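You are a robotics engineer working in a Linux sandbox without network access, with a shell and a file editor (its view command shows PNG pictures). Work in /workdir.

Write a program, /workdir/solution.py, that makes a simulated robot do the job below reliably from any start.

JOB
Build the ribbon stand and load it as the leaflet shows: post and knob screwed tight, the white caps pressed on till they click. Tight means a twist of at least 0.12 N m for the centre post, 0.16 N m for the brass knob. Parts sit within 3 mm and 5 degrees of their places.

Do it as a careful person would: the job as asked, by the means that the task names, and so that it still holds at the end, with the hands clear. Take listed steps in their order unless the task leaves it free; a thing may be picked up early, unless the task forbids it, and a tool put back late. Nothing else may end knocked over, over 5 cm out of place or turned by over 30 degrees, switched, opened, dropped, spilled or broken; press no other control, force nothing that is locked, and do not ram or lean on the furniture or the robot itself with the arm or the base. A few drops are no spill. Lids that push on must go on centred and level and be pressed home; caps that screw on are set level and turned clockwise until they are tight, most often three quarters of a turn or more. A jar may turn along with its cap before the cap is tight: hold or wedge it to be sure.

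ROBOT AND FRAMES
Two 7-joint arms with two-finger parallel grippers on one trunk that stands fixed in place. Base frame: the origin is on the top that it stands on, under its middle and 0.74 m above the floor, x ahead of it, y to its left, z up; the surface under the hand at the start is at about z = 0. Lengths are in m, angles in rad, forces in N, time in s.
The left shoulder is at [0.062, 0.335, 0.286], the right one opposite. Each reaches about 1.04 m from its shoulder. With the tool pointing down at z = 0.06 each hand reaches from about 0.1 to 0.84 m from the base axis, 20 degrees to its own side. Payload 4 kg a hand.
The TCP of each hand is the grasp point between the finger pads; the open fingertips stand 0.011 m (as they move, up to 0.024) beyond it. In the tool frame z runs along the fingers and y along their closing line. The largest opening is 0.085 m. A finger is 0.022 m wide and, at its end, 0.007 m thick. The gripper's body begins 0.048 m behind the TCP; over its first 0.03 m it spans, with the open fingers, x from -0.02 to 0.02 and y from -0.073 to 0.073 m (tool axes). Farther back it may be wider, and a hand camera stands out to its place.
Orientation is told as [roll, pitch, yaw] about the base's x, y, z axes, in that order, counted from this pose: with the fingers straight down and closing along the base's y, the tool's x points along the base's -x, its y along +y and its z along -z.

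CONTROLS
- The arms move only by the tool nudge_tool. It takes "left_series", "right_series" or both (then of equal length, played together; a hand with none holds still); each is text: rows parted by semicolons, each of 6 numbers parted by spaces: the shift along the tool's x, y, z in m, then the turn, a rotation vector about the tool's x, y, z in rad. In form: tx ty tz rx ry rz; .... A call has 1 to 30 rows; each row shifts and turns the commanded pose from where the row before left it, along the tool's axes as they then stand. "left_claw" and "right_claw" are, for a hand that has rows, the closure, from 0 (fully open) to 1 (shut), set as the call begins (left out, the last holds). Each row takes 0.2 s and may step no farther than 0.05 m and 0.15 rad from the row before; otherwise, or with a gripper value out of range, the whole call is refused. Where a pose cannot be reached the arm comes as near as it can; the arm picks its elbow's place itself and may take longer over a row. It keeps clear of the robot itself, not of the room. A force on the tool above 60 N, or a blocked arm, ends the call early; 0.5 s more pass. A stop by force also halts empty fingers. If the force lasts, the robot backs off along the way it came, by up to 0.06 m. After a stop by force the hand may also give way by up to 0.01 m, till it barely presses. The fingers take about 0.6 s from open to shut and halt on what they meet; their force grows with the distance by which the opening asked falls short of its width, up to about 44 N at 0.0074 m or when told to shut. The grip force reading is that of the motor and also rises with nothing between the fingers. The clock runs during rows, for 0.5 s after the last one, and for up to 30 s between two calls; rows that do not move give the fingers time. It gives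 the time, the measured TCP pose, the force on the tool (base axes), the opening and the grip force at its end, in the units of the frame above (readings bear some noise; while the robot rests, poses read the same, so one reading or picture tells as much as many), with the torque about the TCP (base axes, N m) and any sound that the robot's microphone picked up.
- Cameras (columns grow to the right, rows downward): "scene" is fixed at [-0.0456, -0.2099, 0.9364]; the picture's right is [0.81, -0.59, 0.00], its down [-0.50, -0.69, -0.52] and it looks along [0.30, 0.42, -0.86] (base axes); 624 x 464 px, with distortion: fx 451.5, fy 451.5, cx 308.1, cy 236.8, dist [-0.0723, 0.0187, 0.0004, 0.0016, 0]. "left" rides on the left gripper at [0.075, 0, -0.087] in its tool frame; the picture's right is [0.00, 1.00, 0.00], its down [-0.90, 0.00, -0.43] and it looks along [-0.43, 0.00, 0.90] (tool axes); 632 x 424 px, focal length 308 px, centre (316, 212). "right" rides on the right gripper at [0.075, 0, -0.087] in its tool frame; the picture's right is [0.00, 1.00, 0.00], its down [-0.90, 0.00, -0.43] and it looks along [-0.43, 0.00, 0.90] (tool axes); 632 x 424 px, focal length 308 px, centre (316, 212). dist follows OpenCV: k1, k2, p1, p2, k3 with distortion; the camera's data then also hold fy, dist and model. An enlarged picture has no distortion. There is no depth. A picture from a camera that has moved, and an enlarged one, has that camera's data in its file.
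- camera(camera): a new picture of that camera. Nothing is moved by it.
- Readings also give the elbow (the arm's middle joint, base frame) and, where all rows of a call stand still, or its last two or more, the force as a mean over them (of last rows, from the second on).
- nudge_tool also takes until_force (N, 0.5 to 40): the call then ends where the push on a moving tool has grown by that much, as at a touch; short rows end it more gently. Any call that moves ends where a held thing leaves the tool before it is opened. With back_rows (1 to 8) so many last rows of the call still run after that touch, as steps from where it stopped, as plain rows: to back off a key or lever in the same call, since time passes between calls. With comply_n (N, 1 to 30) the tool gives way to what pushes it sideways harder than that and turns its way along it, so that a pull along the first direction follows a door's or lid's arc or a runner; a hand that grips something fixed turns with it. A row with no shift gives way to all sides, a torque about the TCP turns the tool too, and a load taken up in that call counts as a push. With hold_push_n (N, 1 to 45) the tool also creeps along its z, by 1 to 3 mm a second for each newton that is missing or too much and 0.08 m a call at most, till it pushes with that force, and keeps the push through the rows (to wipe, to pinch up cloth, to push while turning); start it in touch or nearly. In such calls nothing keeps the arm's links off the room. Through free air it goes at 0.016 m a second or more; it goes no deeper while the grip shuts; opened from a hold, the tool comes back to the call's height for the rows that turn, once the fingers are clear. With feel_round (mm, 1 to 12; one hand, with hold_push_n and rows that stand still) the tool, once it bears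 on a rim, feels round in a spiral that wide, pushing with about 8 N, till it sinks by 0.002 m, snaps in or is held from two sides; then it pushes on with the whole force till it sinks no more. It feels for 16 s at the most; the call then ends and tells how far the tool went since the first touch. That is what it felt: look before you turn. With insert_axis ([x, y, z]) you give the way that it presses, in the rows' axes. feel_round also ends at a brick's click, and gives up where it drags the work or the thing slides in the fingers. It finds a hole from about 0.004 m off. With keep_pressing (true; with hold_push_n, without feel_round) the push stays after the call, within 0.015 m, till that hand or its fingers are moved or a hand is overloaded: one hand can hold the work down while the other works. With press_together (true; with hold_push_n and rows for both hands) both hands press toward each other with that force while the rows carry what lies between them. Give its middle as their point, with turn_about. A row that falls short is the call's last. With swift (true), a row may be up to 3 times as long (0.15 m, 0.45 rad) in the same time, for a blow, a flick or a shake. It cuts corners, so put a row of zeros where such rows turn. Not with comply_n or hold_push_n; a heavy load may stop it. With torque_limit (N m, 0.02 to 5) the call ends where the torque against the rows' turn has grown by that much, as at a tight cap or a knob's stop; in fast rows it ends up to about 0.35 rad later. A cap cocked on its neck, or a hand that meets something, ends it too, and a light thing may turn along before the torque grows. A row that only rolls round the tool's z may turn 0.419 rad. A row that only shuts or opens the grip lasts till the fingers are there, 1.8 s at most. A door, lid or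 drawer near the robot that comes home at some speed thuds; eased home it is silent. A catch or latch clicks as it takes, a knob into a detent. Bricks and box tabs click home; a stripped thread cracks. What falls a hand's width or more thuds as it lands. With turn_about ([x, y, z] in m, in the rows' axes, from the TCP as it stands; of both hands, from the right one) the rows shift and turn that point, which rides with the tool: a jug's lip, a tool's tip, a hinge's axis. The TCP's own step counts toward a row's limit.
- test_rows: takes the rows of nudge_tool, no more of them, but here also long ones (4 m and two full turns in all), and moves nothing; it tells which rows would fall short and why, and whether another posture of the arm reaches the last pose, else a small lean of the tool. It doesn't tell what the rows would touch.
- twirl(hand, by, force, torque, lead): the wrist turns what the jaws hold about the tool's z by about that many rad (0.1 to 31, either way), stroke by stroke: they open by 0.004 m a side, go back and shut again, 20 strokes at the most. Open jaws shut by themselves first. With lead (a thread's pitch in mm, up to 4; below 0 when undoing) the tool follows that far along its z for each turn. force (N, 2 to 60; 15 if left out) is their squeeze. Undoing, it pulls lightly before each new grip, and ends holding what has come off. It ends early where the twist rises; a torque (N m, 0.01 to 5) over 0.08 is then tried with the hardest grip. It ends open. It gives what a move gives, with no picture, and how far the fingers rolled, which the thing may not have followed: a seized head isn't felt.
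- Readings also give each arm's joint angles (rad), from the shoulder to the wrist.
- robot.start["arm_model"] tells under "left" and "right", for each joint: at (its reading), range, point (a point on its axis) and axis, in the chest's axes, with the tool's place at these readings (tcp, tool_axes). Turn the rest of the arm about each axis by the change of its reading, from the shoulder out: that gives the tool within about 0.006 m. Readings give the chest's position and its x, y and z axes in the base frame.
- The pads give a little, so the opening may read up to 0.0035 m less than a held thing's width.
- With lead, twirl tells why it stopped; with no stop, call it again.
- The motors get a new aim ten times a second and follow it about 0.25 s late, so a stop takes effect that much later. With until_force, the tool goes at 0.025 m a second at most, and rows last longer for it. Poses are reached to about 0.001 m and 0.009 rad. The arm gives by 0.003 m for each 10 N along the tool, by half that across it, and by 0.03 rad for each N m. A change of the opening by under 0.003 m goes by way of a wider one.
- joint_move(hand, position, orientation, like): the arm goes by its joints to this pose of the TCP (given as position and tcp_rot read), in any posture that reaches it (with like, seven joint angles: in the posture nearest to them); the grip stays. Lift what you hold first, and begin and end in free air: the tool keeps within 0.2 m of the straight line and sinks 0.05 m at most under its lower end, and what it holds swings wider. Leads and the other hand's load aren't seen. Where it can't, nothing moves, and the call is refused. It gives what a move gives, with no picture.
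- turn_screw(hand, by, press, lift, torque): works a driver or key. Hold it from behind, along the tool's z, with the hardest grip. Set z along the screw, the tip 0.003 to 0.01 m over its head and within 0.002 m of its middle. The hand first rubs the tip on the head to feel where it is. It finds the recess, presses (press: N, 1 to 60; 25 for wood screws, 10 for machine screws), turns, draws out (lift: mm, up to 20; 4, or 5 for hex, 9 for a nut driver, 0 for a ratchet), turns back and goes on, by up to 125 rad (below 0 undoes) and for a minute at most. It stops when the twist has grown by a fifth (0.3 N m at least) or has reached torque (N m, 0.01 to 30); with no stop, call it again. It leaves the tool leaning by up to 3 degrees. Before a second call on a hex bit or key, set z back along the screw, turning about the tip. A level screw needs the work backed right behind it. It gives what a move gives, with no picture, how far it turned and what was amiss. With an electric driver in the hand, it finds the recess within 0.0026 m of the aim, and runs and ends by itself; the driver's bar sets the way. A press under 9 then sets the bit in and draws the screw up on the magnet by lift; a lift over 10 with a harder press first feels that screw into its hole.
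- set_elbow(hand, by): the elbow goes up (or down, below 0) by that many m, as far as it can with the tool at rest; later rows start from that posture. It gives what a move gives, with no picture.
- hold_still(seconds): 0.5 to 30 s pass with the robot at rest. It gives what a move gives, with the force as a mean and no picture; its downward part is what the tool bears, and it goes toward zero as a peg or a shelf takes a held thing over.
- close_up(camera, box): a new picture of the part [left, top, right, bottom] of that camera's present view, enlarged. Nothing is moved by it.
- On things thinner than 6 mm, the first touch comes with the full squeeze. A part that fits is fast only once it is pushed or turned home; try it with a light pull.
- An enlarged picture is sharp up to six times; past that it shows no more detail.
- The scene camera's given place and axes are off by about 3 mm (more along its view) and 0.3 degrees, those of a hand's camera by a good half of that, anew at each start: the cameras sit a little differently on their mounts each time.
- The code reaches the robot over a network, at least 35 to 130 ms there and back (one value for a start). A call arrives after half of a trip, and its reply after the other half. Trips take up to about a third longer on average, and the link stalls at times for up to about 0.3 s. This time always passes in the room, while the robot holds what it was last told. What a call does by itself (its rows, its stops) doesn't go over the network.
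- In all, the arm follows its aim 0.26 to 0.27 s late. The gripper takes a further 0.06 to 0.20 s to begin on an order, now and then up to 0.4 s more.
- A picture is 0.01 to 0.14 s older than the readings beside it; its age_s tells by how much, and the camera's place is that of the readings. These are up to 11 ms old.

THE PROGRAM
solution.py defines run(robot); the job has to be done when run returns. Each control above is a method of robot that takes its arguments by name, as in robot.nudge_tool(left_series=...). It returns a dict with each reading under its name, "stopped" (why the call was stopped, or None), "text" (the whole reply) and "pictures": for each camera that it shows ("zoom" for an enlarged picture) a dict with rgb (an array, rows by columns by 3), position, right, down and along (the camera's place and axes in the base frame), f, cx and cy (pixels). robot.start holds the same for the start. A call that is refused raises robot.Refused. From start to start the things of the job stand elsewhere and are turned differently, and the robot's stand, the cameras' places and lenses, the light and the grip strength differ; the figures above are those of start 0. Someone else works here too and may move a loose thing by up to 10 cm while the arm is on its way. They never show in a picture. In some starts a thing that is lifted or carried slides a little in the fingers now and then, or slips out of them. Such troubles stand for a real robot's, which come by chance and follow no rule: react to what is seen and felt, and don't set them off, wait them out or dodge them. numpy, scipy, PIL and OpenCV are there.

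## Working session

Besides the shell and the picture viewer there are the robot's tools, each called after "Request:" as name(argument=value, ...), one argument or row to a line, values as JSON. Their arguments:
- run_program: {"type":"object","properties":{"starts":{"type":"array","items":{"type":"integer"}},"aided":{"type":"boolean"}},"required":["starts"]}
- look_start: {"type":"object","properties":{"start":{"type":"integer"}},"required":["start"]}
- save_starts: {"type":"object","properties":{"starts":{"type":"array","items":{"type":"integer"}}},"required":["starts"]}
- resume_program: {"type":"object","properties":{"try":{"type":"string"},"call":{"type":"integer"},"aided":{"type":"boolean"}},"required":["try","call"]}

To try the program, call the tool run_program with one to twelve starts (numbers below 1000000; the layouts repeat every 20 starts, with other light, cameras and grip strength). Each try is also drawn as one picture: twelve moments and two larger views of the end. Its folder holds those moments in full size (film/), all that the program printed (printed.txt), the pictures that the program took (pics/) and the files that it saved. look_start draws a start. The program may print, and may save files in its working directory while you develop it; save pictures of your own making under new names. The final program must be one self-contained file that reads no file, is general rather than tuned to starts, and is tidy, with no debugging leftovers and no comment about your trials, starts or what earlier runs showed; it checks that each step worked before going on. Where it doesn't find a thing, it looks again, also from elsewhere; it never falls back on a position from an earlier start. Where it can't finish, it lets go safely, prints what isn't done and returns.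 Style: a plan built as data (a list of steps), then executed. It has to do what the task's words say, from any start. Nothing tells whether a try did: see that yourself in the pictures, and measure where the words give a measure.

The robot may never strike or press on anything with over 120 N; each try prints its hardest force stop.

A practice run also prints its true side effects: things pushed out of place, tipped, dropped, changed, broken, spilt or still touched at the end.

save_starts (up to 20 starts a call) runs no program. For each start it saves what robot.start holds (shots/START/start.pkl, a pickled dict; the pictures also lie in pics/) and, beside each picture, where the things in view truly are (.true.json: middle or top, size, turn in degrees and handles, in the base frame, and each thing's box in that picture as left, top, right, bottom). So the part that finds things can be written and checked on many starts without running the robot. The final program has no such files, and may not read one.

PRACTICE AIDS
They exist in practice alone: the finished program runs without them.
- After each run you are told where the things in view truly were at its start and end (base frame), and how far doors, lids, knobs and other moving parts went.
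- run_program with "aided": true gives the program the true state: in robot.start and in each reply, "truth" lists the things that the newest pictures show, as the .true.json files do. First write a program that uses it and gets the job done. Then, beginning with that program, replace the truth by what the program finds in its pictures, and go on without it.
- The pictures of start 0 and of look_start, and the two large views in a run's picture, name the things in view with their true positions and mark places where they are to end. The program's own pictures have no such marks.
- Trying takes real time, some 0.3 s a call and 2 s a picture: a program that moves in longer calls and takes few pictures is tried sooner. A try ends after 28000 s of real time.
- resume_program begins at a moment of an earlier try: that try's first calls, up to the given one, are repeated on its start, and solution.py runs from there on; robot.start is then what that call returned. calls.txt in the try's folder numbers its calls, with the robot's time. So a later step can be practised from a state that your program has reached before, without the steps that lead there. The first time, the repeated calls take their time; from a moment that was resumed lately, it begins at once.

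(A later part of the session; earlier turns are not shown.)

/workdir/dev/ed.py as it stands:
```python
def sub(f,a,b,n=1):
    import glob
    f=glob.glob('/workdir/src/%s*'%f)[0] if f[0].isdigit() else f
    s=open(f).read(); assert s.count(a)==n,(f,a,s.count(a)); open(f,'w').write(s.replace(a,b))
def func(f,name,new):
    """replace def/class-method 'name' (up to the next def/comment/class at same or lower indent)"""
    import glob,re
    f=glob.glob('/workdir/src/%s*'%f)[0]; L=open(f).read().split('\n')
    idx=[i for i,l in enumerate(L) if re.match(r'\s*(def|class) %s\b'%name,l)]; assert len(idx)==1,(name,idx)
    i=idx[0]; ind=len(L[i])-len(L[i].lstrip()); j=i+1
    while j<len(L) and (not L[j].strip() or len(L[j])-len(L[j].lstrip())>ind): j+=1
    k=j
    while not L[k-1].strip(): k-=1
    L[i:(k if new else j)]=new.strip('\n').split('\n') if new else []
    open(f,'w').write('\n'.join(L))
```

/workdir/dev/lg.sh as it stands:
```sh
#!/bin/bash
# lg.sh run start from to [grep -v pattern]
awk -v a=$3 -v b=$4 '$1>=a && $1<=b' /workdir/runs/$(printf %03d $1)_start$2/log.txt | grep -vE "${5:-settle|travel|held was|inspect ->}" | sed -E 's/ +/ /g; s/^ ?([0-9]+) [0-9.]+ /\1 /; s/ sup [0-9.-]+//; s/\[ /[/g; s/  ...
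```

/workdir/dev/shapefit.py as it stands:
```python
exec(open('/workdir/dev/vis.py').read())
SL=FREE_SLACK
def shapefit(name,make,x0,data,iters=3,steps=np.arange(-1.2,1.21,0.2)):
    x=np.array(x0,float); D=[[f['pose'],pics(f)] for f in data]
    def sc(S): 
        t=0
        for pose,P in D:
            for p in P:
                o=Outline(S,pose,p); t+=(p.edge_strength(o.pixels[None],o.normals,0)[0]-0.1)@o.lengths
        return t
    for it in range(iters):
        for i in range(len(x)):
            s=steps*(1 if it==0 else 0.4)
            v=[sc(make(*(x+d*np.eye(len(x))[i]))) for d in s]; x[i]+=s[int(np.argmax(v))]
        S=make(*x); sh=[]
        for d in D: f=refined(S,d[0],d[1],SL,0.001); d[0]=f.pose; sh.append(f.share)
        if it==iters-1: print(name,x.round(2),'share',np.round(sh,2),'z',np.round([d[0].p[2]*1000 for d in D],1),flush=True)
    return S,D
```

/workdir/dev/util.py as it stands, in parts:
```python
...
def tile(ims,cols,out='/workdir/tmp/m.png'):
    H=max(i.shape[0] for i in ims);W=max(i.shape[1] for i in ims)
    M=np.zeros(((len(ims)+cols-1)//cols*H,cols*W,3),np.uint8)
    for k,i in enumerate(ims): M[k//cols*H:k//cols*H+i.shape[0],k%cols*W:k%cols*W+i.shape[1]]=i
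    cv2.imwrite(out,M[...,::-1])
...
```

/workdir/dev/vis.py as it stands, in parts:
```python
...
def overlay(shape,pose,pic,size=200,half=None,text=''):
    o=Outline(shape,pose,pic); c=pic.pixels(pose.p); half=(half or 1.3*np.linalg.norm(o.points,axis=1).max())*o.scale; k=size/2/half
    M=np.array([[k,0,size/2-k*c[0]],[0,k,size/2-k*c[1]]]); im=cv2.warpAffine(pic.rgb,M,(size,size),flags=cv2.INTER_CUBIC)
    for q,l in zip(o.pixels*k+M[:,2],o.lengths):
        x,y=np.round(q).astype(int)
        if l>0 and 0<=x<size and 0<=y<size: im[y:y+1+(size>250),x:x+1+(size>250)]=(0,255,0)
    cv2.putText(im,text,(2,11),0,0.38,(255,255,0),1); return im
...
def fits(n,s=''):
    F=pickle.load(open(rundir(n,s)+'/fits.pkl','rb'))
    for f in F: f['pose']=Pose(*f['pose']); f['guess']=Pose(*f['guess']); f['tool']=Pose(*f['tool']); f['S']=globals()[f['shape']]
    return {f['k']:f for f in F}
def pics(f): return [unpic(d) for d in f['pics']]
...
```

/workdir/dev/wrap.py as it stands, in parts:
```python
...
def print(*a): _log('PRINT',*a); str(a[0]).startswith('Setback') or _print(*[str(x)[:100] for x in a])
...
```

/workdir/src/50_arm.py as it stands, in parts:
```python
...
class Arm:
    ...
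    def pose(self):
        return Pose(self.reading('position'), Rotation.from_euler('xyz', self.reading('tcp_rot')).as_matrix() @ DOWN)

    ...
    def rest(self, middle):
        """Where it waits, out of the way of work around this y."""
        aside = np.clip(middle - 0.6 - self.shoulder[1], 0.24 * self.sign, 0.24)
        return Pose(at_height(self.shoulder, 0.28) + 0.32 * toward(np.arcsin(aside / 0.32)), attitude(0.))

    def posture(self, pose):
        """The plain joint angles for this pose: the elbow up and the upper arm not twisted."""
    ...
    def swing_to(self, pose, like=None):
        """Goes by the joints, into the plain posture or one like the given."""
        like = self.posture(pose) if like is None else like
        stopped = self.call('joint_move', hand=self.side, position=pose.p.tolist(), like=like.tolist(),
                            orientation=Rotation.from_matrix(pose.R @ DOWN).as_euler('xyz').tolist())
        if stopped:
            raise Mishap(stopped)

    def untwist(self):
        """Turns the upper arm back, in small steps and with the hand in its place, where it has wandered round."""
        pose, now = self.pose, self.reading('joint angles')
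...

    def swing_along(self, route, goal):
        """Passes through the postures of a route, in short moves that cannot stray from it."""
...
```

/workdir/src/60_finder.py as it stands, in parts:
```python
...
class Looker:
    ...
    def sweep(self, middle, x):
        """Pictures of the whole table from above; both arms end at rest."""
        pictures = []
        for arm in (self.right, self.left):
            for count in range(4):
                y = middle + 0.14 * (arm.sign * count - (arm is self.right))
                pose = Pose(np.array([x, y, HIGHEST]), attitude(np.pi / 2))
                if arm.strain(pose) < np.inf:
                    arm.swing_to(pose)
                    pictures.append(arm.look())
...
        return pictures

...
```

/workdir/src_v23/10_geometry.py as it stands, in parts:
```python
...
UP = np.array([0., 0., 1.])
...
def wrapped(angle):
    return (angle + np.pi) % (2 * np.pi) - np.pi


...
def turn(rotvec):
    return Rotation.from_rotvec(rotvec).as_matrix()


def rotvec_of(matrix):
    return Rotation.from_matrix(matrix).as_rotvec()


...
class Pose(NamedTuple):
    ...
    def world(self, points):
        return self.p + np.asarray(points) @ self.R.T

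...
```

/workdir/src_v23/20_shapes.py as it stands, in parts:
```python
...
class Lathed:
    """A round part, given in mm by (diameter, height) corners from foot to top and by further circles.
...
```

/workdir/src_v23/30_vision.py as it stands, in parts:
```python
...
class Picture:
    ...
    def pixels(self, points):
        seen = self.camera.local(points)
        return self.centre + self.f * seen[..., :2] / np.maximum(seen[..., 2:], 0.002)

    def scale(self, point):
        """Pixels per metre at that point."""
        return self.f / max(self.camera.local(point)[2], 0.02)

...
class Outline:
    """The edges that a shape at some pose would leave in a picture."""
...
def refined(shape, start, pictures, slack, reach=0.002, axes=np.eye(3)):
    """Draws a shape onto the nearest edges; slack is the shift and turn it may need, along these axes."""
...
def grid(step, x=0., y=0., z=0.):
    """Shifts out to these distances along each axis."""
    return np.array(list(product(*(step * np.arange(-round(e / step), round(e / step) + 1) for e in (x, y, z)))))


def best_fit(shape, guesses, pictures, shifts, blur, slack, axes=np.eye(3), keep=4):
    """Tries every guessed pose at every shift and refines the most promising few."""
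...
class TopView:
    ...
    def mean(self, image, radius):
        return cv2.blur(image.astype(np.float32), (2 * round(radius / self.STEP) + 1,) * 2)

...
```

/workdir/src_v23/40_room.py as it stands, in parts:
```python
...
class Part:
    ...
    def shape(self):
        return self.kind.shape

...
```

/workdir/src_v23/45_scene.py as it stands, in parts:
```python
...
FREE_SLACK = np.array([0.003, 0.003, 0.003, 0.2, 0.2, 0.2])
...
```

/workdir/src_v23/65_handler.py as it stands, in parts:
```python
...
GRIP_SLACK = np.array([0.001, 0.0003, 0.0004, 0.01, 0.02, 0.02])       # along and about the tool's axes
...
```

```bash
cd /workdir; cat > tmp/e.py <<'E'
exec(open('/workdir/dev/ed.py').read())
sub('60','''                    arm.swing_along([arm.posture(arm.pose), arm.posture(pose)], pose)
''','''                    arm.swing_to(pose)
''')
sub('60','''            rest = arm.rest(self.middle)
            arm.swing_along([arm.posture(arm.pose), arm.posture(rest)], rest)
''','''            arm.swing_to(arm.rest(self.middle))
''')
sub('50','''        for like in np.linspace(now, self.posture(pose), int(abs(now[2]) / 0.3 + 0.7) + 1)[1:]:
            self.swing_to(pose, like)''','''        for share in np.linspace(0, 1, int(abs(now[2]) / 0.3 + 0.5) + 1)[1:]:
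            self.swing_to(pose, now + share * wrapped(self.posture(pose) - now))''')
E
python tmp/e.py; cat > dev/c6.py <<'E'
exec(open('/workdir/dev/vis.py').read())
def search(shape,expected,tool,picture):
    pads=tool.world([0,0,0.01]); size=max(shape.height/2,shape.radius)
    swung=[Pose(pads+R@(expected.p-pads),R@expected.R) for R in turn(np.outer(np.arange(-0.6,0.61,0.0016/size),tool.R[:,1]))]
    shifts=(grid(0.0015,0.3*size,0,0.45*size)@tool.R.T)-UP*0.4*size
    r=best_fit(shape,swung,[picture],shifts,0.0008,SLID,tool.R,keep=12)
    return refined(shape,r.pose,[picture],SLID,0.001,tool.R)
SLID=np.array([0.002,0.0003,0.002,0.02,0.1,0.02])
ims=[]; import collections; D=collections.defaultdict(list)
for s in (0,2,3,8,9,15):
    F=fits(23,s)
    for k,f in F.items():
        if f['who'].startswith('check_grip') and F[k-1]['who']!=f['who']:
            p=pics(f)[0]; still=refined(f['S'],f['guess'],[p],GRIP_SLACK,0.001,f['tool'].R); t=time.time()
            r=search(f['S'],f['guess'],f['tool'],p); d=(r.pose.p-f['guess'].p)@f['tool'].R*1000; a=(rotvec_of(r.pose.R@f['guess'].R.T)@f['tool'].R)[1]
            if r.share>still.share+0.05:
                print(s,k,f['shape'],'%.2f -> %.2f'%(still.share,r.share),d.round(1),'%.2f lean %.2f t%.1f'%(a,f['tool'].lean,time.time()-t))
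                if f['shape']!='KNOB': ims.append(overlay(f['S'],r.pose,p,300,None,'%d %d'%(s,k)))
            else: D[f['shape']].append([*d,a*100])
for k,v in D.items(): print(k,len(v),np.mean(v,0).round(1),np.std(v,0).round(1))
tile(ims[:12],4)
E
python dev/c6.py
```

```text
0 25 PEG 0.36 -> 0.43 [-4.9 -0.3  9.7] 0.15 lean -0.01 t1.0
0 28 PEG 0.40 -> 0.48 [-9.8 -0.  19.6] 0.20 lean -0.02 t1.0
0 31 PEG 0.40 -> 0.46 [-13.7  -0.8  19.9] 0.11 lean -0.01 t1.1
0 63 TAPE 0.65 -> 0.71 [-1.2 -0.1  1.6] -0.00 lean -0.66 t0.2
0 148 KNOB 0.33 -> 0.43 [ 1.8  0.1 -3. ] 0.23 lean -0.02 t0.2
2 139 CAP 0.24 -> 0.33 [-2.3  0.4  7.3] -0.48 lean -0.03 t0.1
3 19 POST 0.32 -> 0.39 [-12.8  -0.1  11.4] 0.04 lean -0.00 t0.5
3 35 PEG 0.36 -> 0.44 [-13.5  -0.1  19.8] 0.11 lean 0.00 t0.8
3 86 TAPE 0.67 -> 0.78 [ 0.9 -0.1  0.3] 0.00 lean 0.00 t0.2
3 94 SPOOL -0.03 -> 0.64 [ 9.2 -0.  11.7] 0.00 lean -0.65 t0.3
3 139 KNOB 0.14 -> 0.21 [-2.7  0.2  1.1] 0.25 lean -0.00 t0.2
3 142 KNOB 0.15 -> 0.20 [-2.1 -0.   0.8] -0.65 lean -0.00 t0.2
3 145 KNOB 0.13 -> 0.19 [-1.  -0.1  1.3] -0.52 lean -0.00 t0.2
3 148 KNOB 0.04 -> 0.28 [ 0.7 -0.1  1. ] 0.58 lean -0.00 t0.2
8 19 POST 0.10 -> 0.53 [ 5.5 -0.3 30.5] 0.28 lean 0.00 t0.5
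8 22 POST 0.17 -> 0.46 [ 8.  -0.8 19.8] 0.26 lean -0.26 t0.5
9 19 POST 0.43 -> 0.50 [-2.1  0.5  2.1] 0.02 lean 0.00 t0.5
9 122 PLATE 0.50 -> 0.57 [-1.2  0.6  1.6] -0.01 lean -0.20 t2.4
9 144 KNOB 0.11 -> 0.44 [-2.4  0.1 -2.8] -0.68 lean -0.00 t0.1
9 147 KNOB 0.25 -> 0.49 [-0.7  0.  -2.2] -0.50 lean 0.23 t0.2
9 162 KNOB 0.45 -> 0.52 [-1.3 -0.4  3.4] 0.05 lean 0.79 t0.1
15 19 POST 0.43 -> 0.50 [-2.   0.5  2.2] 0.02 lean -0.00 t0.5
15 59 TAPE 0.40 -> 0.62 [0.1 0.3 2.7] -0.01 lean -0.68 t0.2
15 155 KNOB 0.22 -> 0.28 [ 1.5 -0.2  1.8] 0.04 lean -0.79 t0.2
15 167 KNOB 0.18 -> 0.29 [ 0.6  0.2 -1. ] -0.39 lean 0.00 t0.2
15 170 KNOB 0.19 -> 0.25 [-2.8 -0.   2.8] -0.16 lean 0.00 t0.2
15 173 KNOB 0.23 -> 0.33 [-5.4  0.6 10. ] -0.21 lean 0.24 t0.2
15 176 KNOB 0.25 -> 0.33 [-6.1  0.4 10.9] -0.23 lean 0.24 t0.2
15 190 KNOB 0.22 -> 0.34 [-2.3  0.5  1.8] -0.46 lean 0.00 t0.2
15 193 KNOB 0.23 -> 0.30 [-3.   0.6  2.4] -0.50 lean 0.00 t0.2
15 204 KNOB 0.10 -> 0.40 [-8.8  0.  11.9] -0.51 lean 0.03 t0.2
POST 2 [-5.5 -0.3  4.5 -1.2] [3.1 0.2 2.5 3.4]
PEG 13 [-8.5 -0.  18.3 17.2] [4.3 0.3 4.2 8.9]
BOBBIN 15 [-0.1  0.1  0.1 -1.5] [0.7 0.3 0.8 1.7]
SPOOL 15 [-0.4  0.2  0.1  0.1] [0.5 0.2 0.5 0.4]
TAPE 12 [ 0.2  0.1 -0.3  0. ] [0.8 0.2 0.5 1.1]
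PLATE 10 [-0.3 -0.1  0.1 -1.1] [0.4 0.3 0.8 1.6]
KNOB 8 [-1.3  0.   0.9 -0.9] [ 1.6  0.2  1.8 28.7]
CAP 8 [0.  0.  0.5 1.3] [0.5 0.1 0.8 2.9]
```

View /workdir/tmp/m.png

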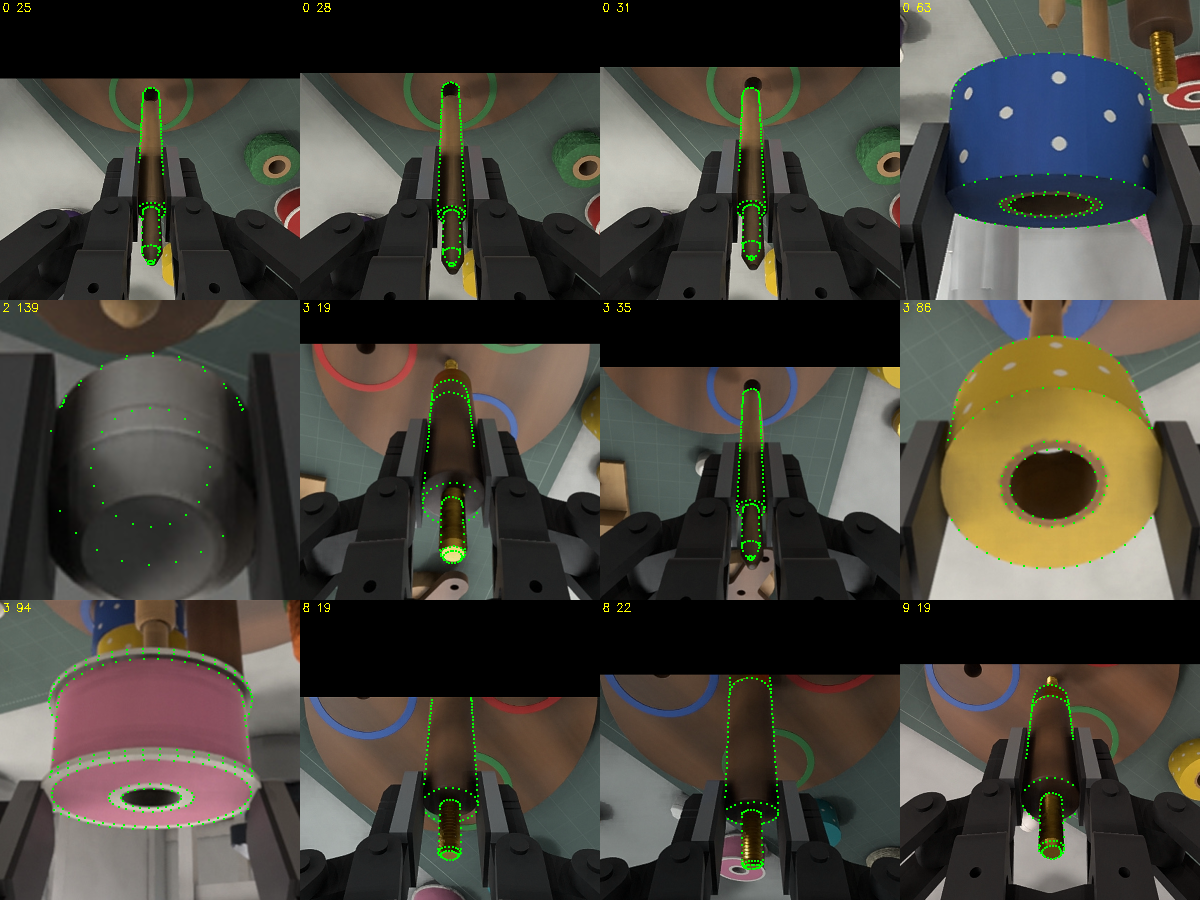

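```bash
cd /workdir; cat > dev/c7.py <<'E'
exec(open('/workdir/dev/shapefit.py').read())
A={'PEG':[[],[],[]],'POST':[[],[],[]]}
for s in (0,2,3,8,9,15,19):
    F=fits(23,s)
    for k,f in F.items():
        if f['shape'] in A:
            w=f['who'].split('<')[0]
            if w=='check_grip' and F[k-1]['who']!=f['who'] and f['share']>0.3: A[f['shape']][0].append(f)
            if w=='inspect' and F[k-1]['who']==f['who'] and np.allclose(F[k-1]['pose'].p,f['guess'].p):
                if abs(f['pose'].R[2,2])<0.3 and f['share']>0.52: A[f['shape']][1].append(f)
                elif f['pose'].R[2,2]>0.9 and f['share']>0.25: A[f['shape']][2].append(f)
print({k:[len(x) for x in v] for k,v in A.items()})
peg=lambda d,z1,d2,z2,d3: Lathed([(d,0),(d,z1),(d2,z1),(d2,z2),(d3,126)])
post=lambda d,z1,d2,g: Lathed([(d,0),(d,z1),(d2,z1),(d2,104),(6,105)],[(d,g)])
for i,n in enumerate(('hand','lying','standing')):
    SL=FREE_SLACK if i else np.array([0.0002,0.0002,0.0002,0.003,0.003,0.003])
    shapefit('peg '+n,peg,(12,103.5,7,121.3,2.2),A['PEG'][i][::1+2*(i!=1)][:7],3)
    shapefit('post '+n,post,(22,84,7.9,15.6),A['POST'][i][:6],3)
ims=[]
for n in A:
    for f in A[n][0][:2]+A[n][1][:1]+A[n][2][:1]:
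        p=pics(f)[0]
        for e in (1,-1):
            c=f['pose'].world([0,0,e*(f['S'].height/2-0.012)]); q=p.pixels(c); half=0.022*p.scale(c); size=300;k=size/2/half
            M=np.array([[k,0,size/2-k*q[0]],[0,k,size/2-k*q[1]]]); im=cv2.warpAffine(p.rgb,M,(size,size),flags=cv2.INTER_CUBIC); o=Outline(f['S'],f['pose'],p)
            im=(255*(im/255)**0.7).astype(np.uint8)
            for x,y in np.round(o.pixels*k+M[:,2]).astype(int):
                if 0<=x<size and 0<=y<size: im[y:y+2,x:x+2]=(0,255,0)
            ims.append(im)
tile(ims,4)
E
python dev/c7.py
```

```text
{'PEG': [19, 1, 35], 'POST': [6, 9, 13]}
peg hand [ 11.92 103.66   6.88 121.78   2.4 ] share [0.37 0.46 0.41 0.37 0.42 0.4  0.44] z [115.5 117.3 117.3 116.4 116.2 115.1 115.7]
post hand [21.52 83.8   7.62 14.76] share [0.54 0.6  0.39 0.5  0.5  0.54] z [119.4 114.7 117.  116.4 118.  117. ]
peg lying [ 11.72 103.74   6.48 122.26   3.32] share [0.76] z [11.5]
post lying [22.2  83.68  7.3  16.  ] share [0.64 0.63 0.63 0.62 0.62 0.57] z [17.2 17.7 17.7 17.3 17.3 17.3]
peg standing [ 11.92 102.7    7.   121.58   2.28] share [0.4  0.45 0.41 0.4  0.43 0.45 0.39] z [75.9 75.8 76.4 76.1 75.8 75.9 75.8]
post standing [21.8  83.72  7.82 16.  ] share [0.56 0.55 0.56 0.56 0.58 0.56] z [64.9 85.2 64.6 85.2 64.7 85.2]
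```

View /workdir/tmp/m.png

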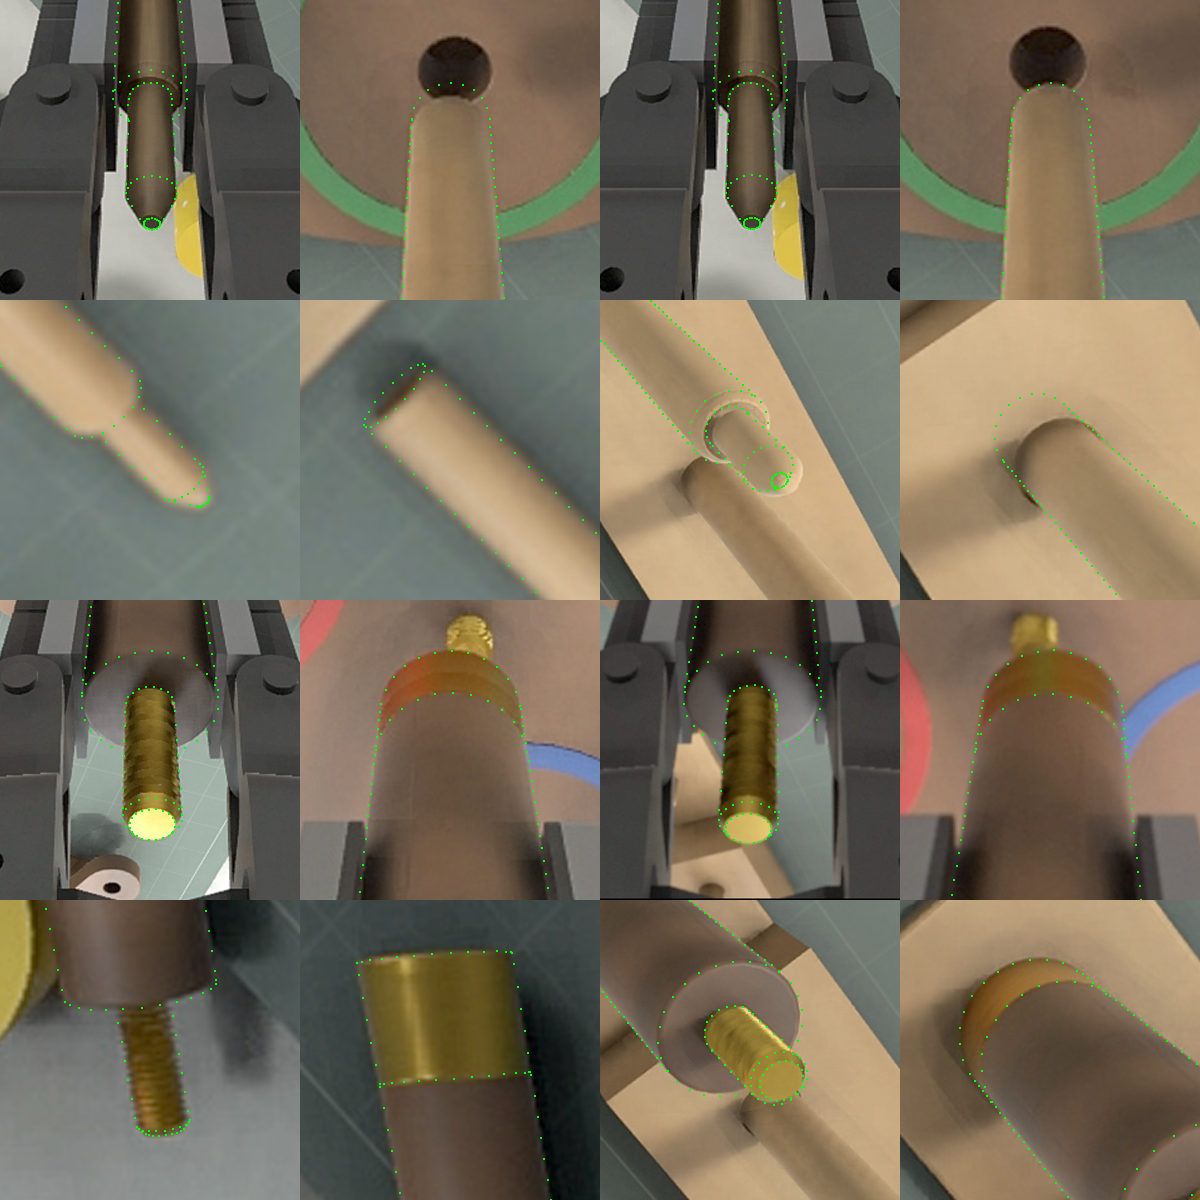

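```bash
cd /workdir; n=$(grep "=== .*plate" runs/023_start15/log.txt | awk '{print $1}'); m=$(grep "=== .*knob" runs/023_start15/log.txt | awk '{print $1}'); dev/lg.sh 23 15 $n $m "travel|held was|inspect ->|BASE|fingers" | cut -c1-135 | sed -n '1,75p'; grep calib runs/023_start15/log.txt | grep -v fit
```

```text
672 fit 117 inspect<g SPOOL [0.3721 0.0496 0.0975] ax[0.005 0.003 1.] share 0.59 d [0.7 -0.1 -0.5] true-fit [-0.1 0.4 0.5]
672 fit 118 inspect<g SPOOL [0.3721 0.0496 0.0975] ax[0.004 0.003 1.] share 0.59 d [0. 0. 0.] true-fit [-0.1 0.4 0.5]
672 === ('push_home', 'brown', 'plate', 'middle', 0.106, 0.084, 0.0) cpu 39 real 1195
680 fit 119 inspect<g PLATE [0.2749 0.3295 0.0259] ax[-0.005 0.001 1.] share 0.62 d [-0.3 0.1 0.3] true-fit [14.1 2.5 1.1]
680 fit 120 inspect<g PLATE [0.2749 0.3295 0.0259] ax[-0.005 0.002 1.] share 0.62 d [-0. -0. -0.] true-fit [14.1 2.5 1.1]
680 grasp left cost 3.36 [0.3047 0.3348 0.0484] h0.18 l-0.20 held [-0.0252 0. 0.0281] slant -0.20 put 0.0
691 settle err [0.6 -0.1 -0.8] rot [-2. -3. -2.]
693 fit 121 pick_up<fetch PLATE [0.2748 0.3296 0.0259] ax[-0.005 0.002 1.] share 0.57 d [-0.1 0.1 0.] true-fit [14.2 2.4 1.1]
694 lower [0.0153 5. 0.004] -> False [0.3054 0.335 0.0514] F[0.5 -0.2 0.4] foot None
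695 settle err [-0.4 0.1 0.6] rot [-2. -3. -2.]
699 fit 122 check_grip<g PLATE [0.2745 0.3293 0.0432] ax[0.001 0.002 1.] share 0.53 d [-0.2 -0.3 -0.1] true-fit [14.5 2.7 0.8]
699 fit 123 check_grip<g PLATE [0.274 0.3292 0.0426] ax[0.006 0.002 1.] share 0.54 d [1.9 0.1 -9.5] true-fit [15. 2.8 1.4]
699 held now [-0.025 0.0002 0.0287] ax[-0.194 0.001 -0.981]
704 lower [0.026 2.5 0.0012] -> True [0.3182 -0.1894 0.0331] F[0.3 -1. -0.1] foot [0.2881 -0.1896 0.0057]
713 fit 124 inspect<g PLATE [0.2881 -0.1891 0.0099] ax[-0.004 0. 1.] share 0.66 d [0. 0.5 0.] true-fit [13.9 0.1 1.1]
713 fit 125 inspect<g PLATE [0.2881 -0.1891 0.0099] ax[-0.004 0. 1.] share 0.66 d [-0. 0. -0.] true-fit [13.9 0.1 1.1]
713 grasp left cost 1.34 [0.3151 -0.1891 0.0326] h-0.00 l0.00 held [-0.027 0. 0.0227] slant -0.00 put None
716 settle err [0.1 0.4 -1.7] rot [2. 0. 2.]
718 fit 126 pick_up<fetch PLATE [0.2879 -0.1891 0.0099] ax[-0.004 0. 1.] share 0.63 d [-0.2 0. 0.] true-fit [14.1 0.1 1.1]
719 lower [0.0146 5. 0.004] -> False [0.3155 -0.1874 0.0362] F[0.5 0.5 0.] foot None
723 settle err [0.3 0.5 -0.] rot [2. 0. 2.]
731 fit 128 check_grip<g PLATE [0.3152 0.0482 0.1627] ax[0.002 -0.003 1.] share 0.50 d [-0.3 -0.1 0.1] true-fit [13.8 -0.2 1.3]
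731 fit 129 check_grip<g PLATE [0.3152 0.0482 0.1627] ax[0.002 -0.003 1.] share 0.50 d [2.2 -0.1 -8.5] true-fit [13.8 -0.2 1.3]
731 held now [-0.0276 0.0001 0.0225] ax[-0.001 0.002 -1.]
732 settle err [0. 0.4 -1.4] rot [5. 2. -3.]
733 lower [0.029 3.] -> True [0.3437 0.0503 0.1552] F[-0.8 -0.8 -0.7] foot [0.316 0.0502 0.1286]
735 settle err [0.4 0.3 -0.7] rot [3. 2. -3.]
736 lower [0.0298 3.] -> True [0.3435 0.0507 0.1624] F[-0.5 0.6 -0.3] foot [0.3158 0.0506 0.1357]
738 settle err [-0.6 0.2 0.9] rot [3. 2. -5.]
739 lower [0.0297 3.] -> True [0.3421 0.0482 0.1627] F[0.2 0.3 0.4] foot [0.3144 0.0482 0.136]
745 fit 131 check_grip<g PLATE [0.3132 0.0476 0.1577] ax[0.057 -0.007 0.998] share 0.49 d [-0.3 -0.2 0.6] true-fit [13.8 0.4 1.3]
745 fit 132 check_grip<g PLATE [0.3131 0.0476 0.1578] ax[0.063 -0.006 0.998] share 0.50 d [2.1 -0.2 -8.] true-fit [13.9 0.4 1.2]
745 held now [-0.0279 0.0004 0.0218] ax[0.054 0.006 -0.999]
748 settle err [0.2 -0.7 -0.9] rot [-1. -2. -3.]
749 lower [0.029 3.] -> True [0.3424 0.0499 0.1569] F[-2.5 -0.8 -0.3] foot [0.3158 0.0494 0.1294]
751 settle err [0.1 -0.7 1.2] rot [-1. -2. -3.]
752 lower [0.0287 3.] -> True [0.3398 0.0508 0.1641] F[0.6 0.1 1.] foot [0.3132 0.0503 0.1366]
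754 settle err [-0.3 0.3 -0.2] rot [1. -2. -3.]
755 lower [0.0287 3.] -> True [0.3406 0.0503 0.1597] F[0.8 0.3 -0.8] foot [0.314 0.0498 0.1322]
761 fit 134 check_grip<g PLATE [0.315 0.05 0.1578] ax[0.003 0.003 1.] share 0.52 d [0.2 0.3 0.2] true-fit [14. 0. 1.2]
761 fit 135 check_grip<g PLATE [0.3149 0.05 0.1576] ax[0.008 0.003 1.] share 0.52 d [2.8 0.2 -8.6] true-fit [14.1 -0. 1.4]
761 held now [-0.0277 0.0001 0.0216] ax[0.059 0.004 -0.998]
762 settle err [0.1 -0.2 1.1] rot [-1. 3. 1.]
763 lower [0.029 3.] -> True [0.341 0.0489 0.1634] F[0.2 -0.7 1.1] foot [0.3145 0.0486 0.136]
766 settle err [-0.4 -0.3 0.] rot [-3. 3. 1.]
767 lower [0.0297 3.] -> True [0.3425 0.0495 0.1545] F[0.2 -0.1 -0.5] foot [0.3159 0.0493 0.1269]
769 settle err [0.4 0. 0.4] rot [0. 7. -0.]
770 lower [0.0279 3.] -> True [0.3438 0.0495 0.1638] F[0.5 0.3 -0.7] foot [0.3172 0.0493 0.1363]
776 fit 137 check_grip<g PLATE [0.3171 0.0492 0.1572] ax[0.032 -0.001 0.999] share 0.51 d [-0.5 0. 0.6] true-fit [14.9 -0.2 0.8]
776 fit 138 check_grip<g PLATE [0.3171 0.0493 0.1573] ax[0.038 -0. 0.999] share 0.51 d [2.1 0. -8.] true-fit [14.9 -0.3 0.7]
776 held now [-0.0282 0.0001 0.021] ax[0.084 0.005 -0.996]
777 settle err [-0.4 -0.5 -0.1] rot [-4. -5. -0.]
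778 lower [0.029 3.] -> True [0.3399 0.0513 0.1643] F[0. -1. 0.6] foot [0.3137 0.051 0.1364]
781 settle err [-0.6 -0. -0.4] rot [-2. -5. -2.]
782 lower [0.029 3.] -> True [0.3423 0.0479 0.164] F[-0.4 0. -0.2] foot [0.3161 0.0476 0.1364]
784 settle err [-0. 0.7 -0.5] rot [-4. -5. -0.]
785 lower [0.0295 3.] -> True [0.3427 0.0515 0.1634] F[-0.4 -0.2 0.3] foot [0.3165 0.0512 0.1356]
787 PRINT Setback: the brown plate does not go onto its seat.
791 fit 139 check_grip<g PLATE [0.3164 0.0515 0.1577] ax[0.046 0.002 0.999] share 0.50 d [-0.3 0.1 0.7] true-fit [14.6 -0.5 1.3]
791 fit 140 check_grip<g PLATE [0.3164 0.0516 0.1578] ax[0.052 0.003 0.999] share 0.52 d [2.5 0. -7.8] true-fit [14.6 -0.6 1.2]
791 held now [-0.0284 -0. 0.0203] ax[0.135 0.005 -0.991]
794 lower [0.026 2.5 0.0012] -> True [0.3154 -0.1931 0.0334] F[0.1 0.5 0.8] foot [0.29 -0.193 0.005]
805 fit 141 inspect<g PLATE [0.2909 -0.1931 0.0104] ax[-0.001 -0.004 1.] share 0.67 d [0.9 -0.1 0.8] true-fit [13.1 0.1 0.6]
805 fit 142 inspect<g PLATE [0.2909 -0.1931 0.0103] ax[-0.001 -0.004 1.] share 0.67 d [0. -0. -0.] true-fit [13.1 0.1 0.7]
805 grasp left cost 1.53 [0.2774 -0.1697 0.031] h-1.05 l0.00 held [0.027 -0. 0.0207] slant 0.00 put None
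807 settle err [0.5 0.1 -0.4] rot [-3. -2. 2.]
809 fit 143 pick_up<fetch PLATE [0.2904 -0.193 0.0103] ax[-0.001 -0.004 1.] share 0.69 d [-0.4 0.1 0.] true-fit [13.6 -0. 0.7]
810 lower [0.0182 5. 0.004] -> False [0.2778 -0.1698 0.0335] F[0.4 -0.5 -0.8] foot None
811 settle err [-0.2 -0.7 1.5] rot [-3. -2. 2.]
819 fit 145 check_grip<g PLATE [0.315 0.049 0.1623] ax[-0.002 -0.003 1.] share 0.53 d [-0.5 0.8 -0.5] true-fit [14. -0. 0.7]
819 fit 146 check_grip<g PLATE [0.315 0.049 0.1623] ax[-0.001 -0.003 1.] share 0.53 d [1.8 -3.1 6.9] true-fit [14. -0. 0.7]
819 held now [0.0257 0. 0.0215] ax[0.005 0.003 -1.]
821 settle err [0.2 -0.6 0.1] rot [3. -2. -1.]
822 lower [0.029 3.] -> True [0.3038 0.0717 0.1629] F[-1.2 0.7 0.1] foot [0.3167 0.0494 0.1372]
824 settle err [0.1 -0.4 0.3] rot [3. -2. -1.]
  54   99.3 calib right [-2.4659  2.4433 -0.8464] [1.3043 2.2589 0.1791] base [0.3149 0.0498 0.033 ] yaw 0.0007
  79  141.9 calib left [ 1.9549 -0.7103  1.9827] [ 2.0748 -1.9166  2.1766] base [0.3154 0.0498 0.033 ] yaw 0.0001
```

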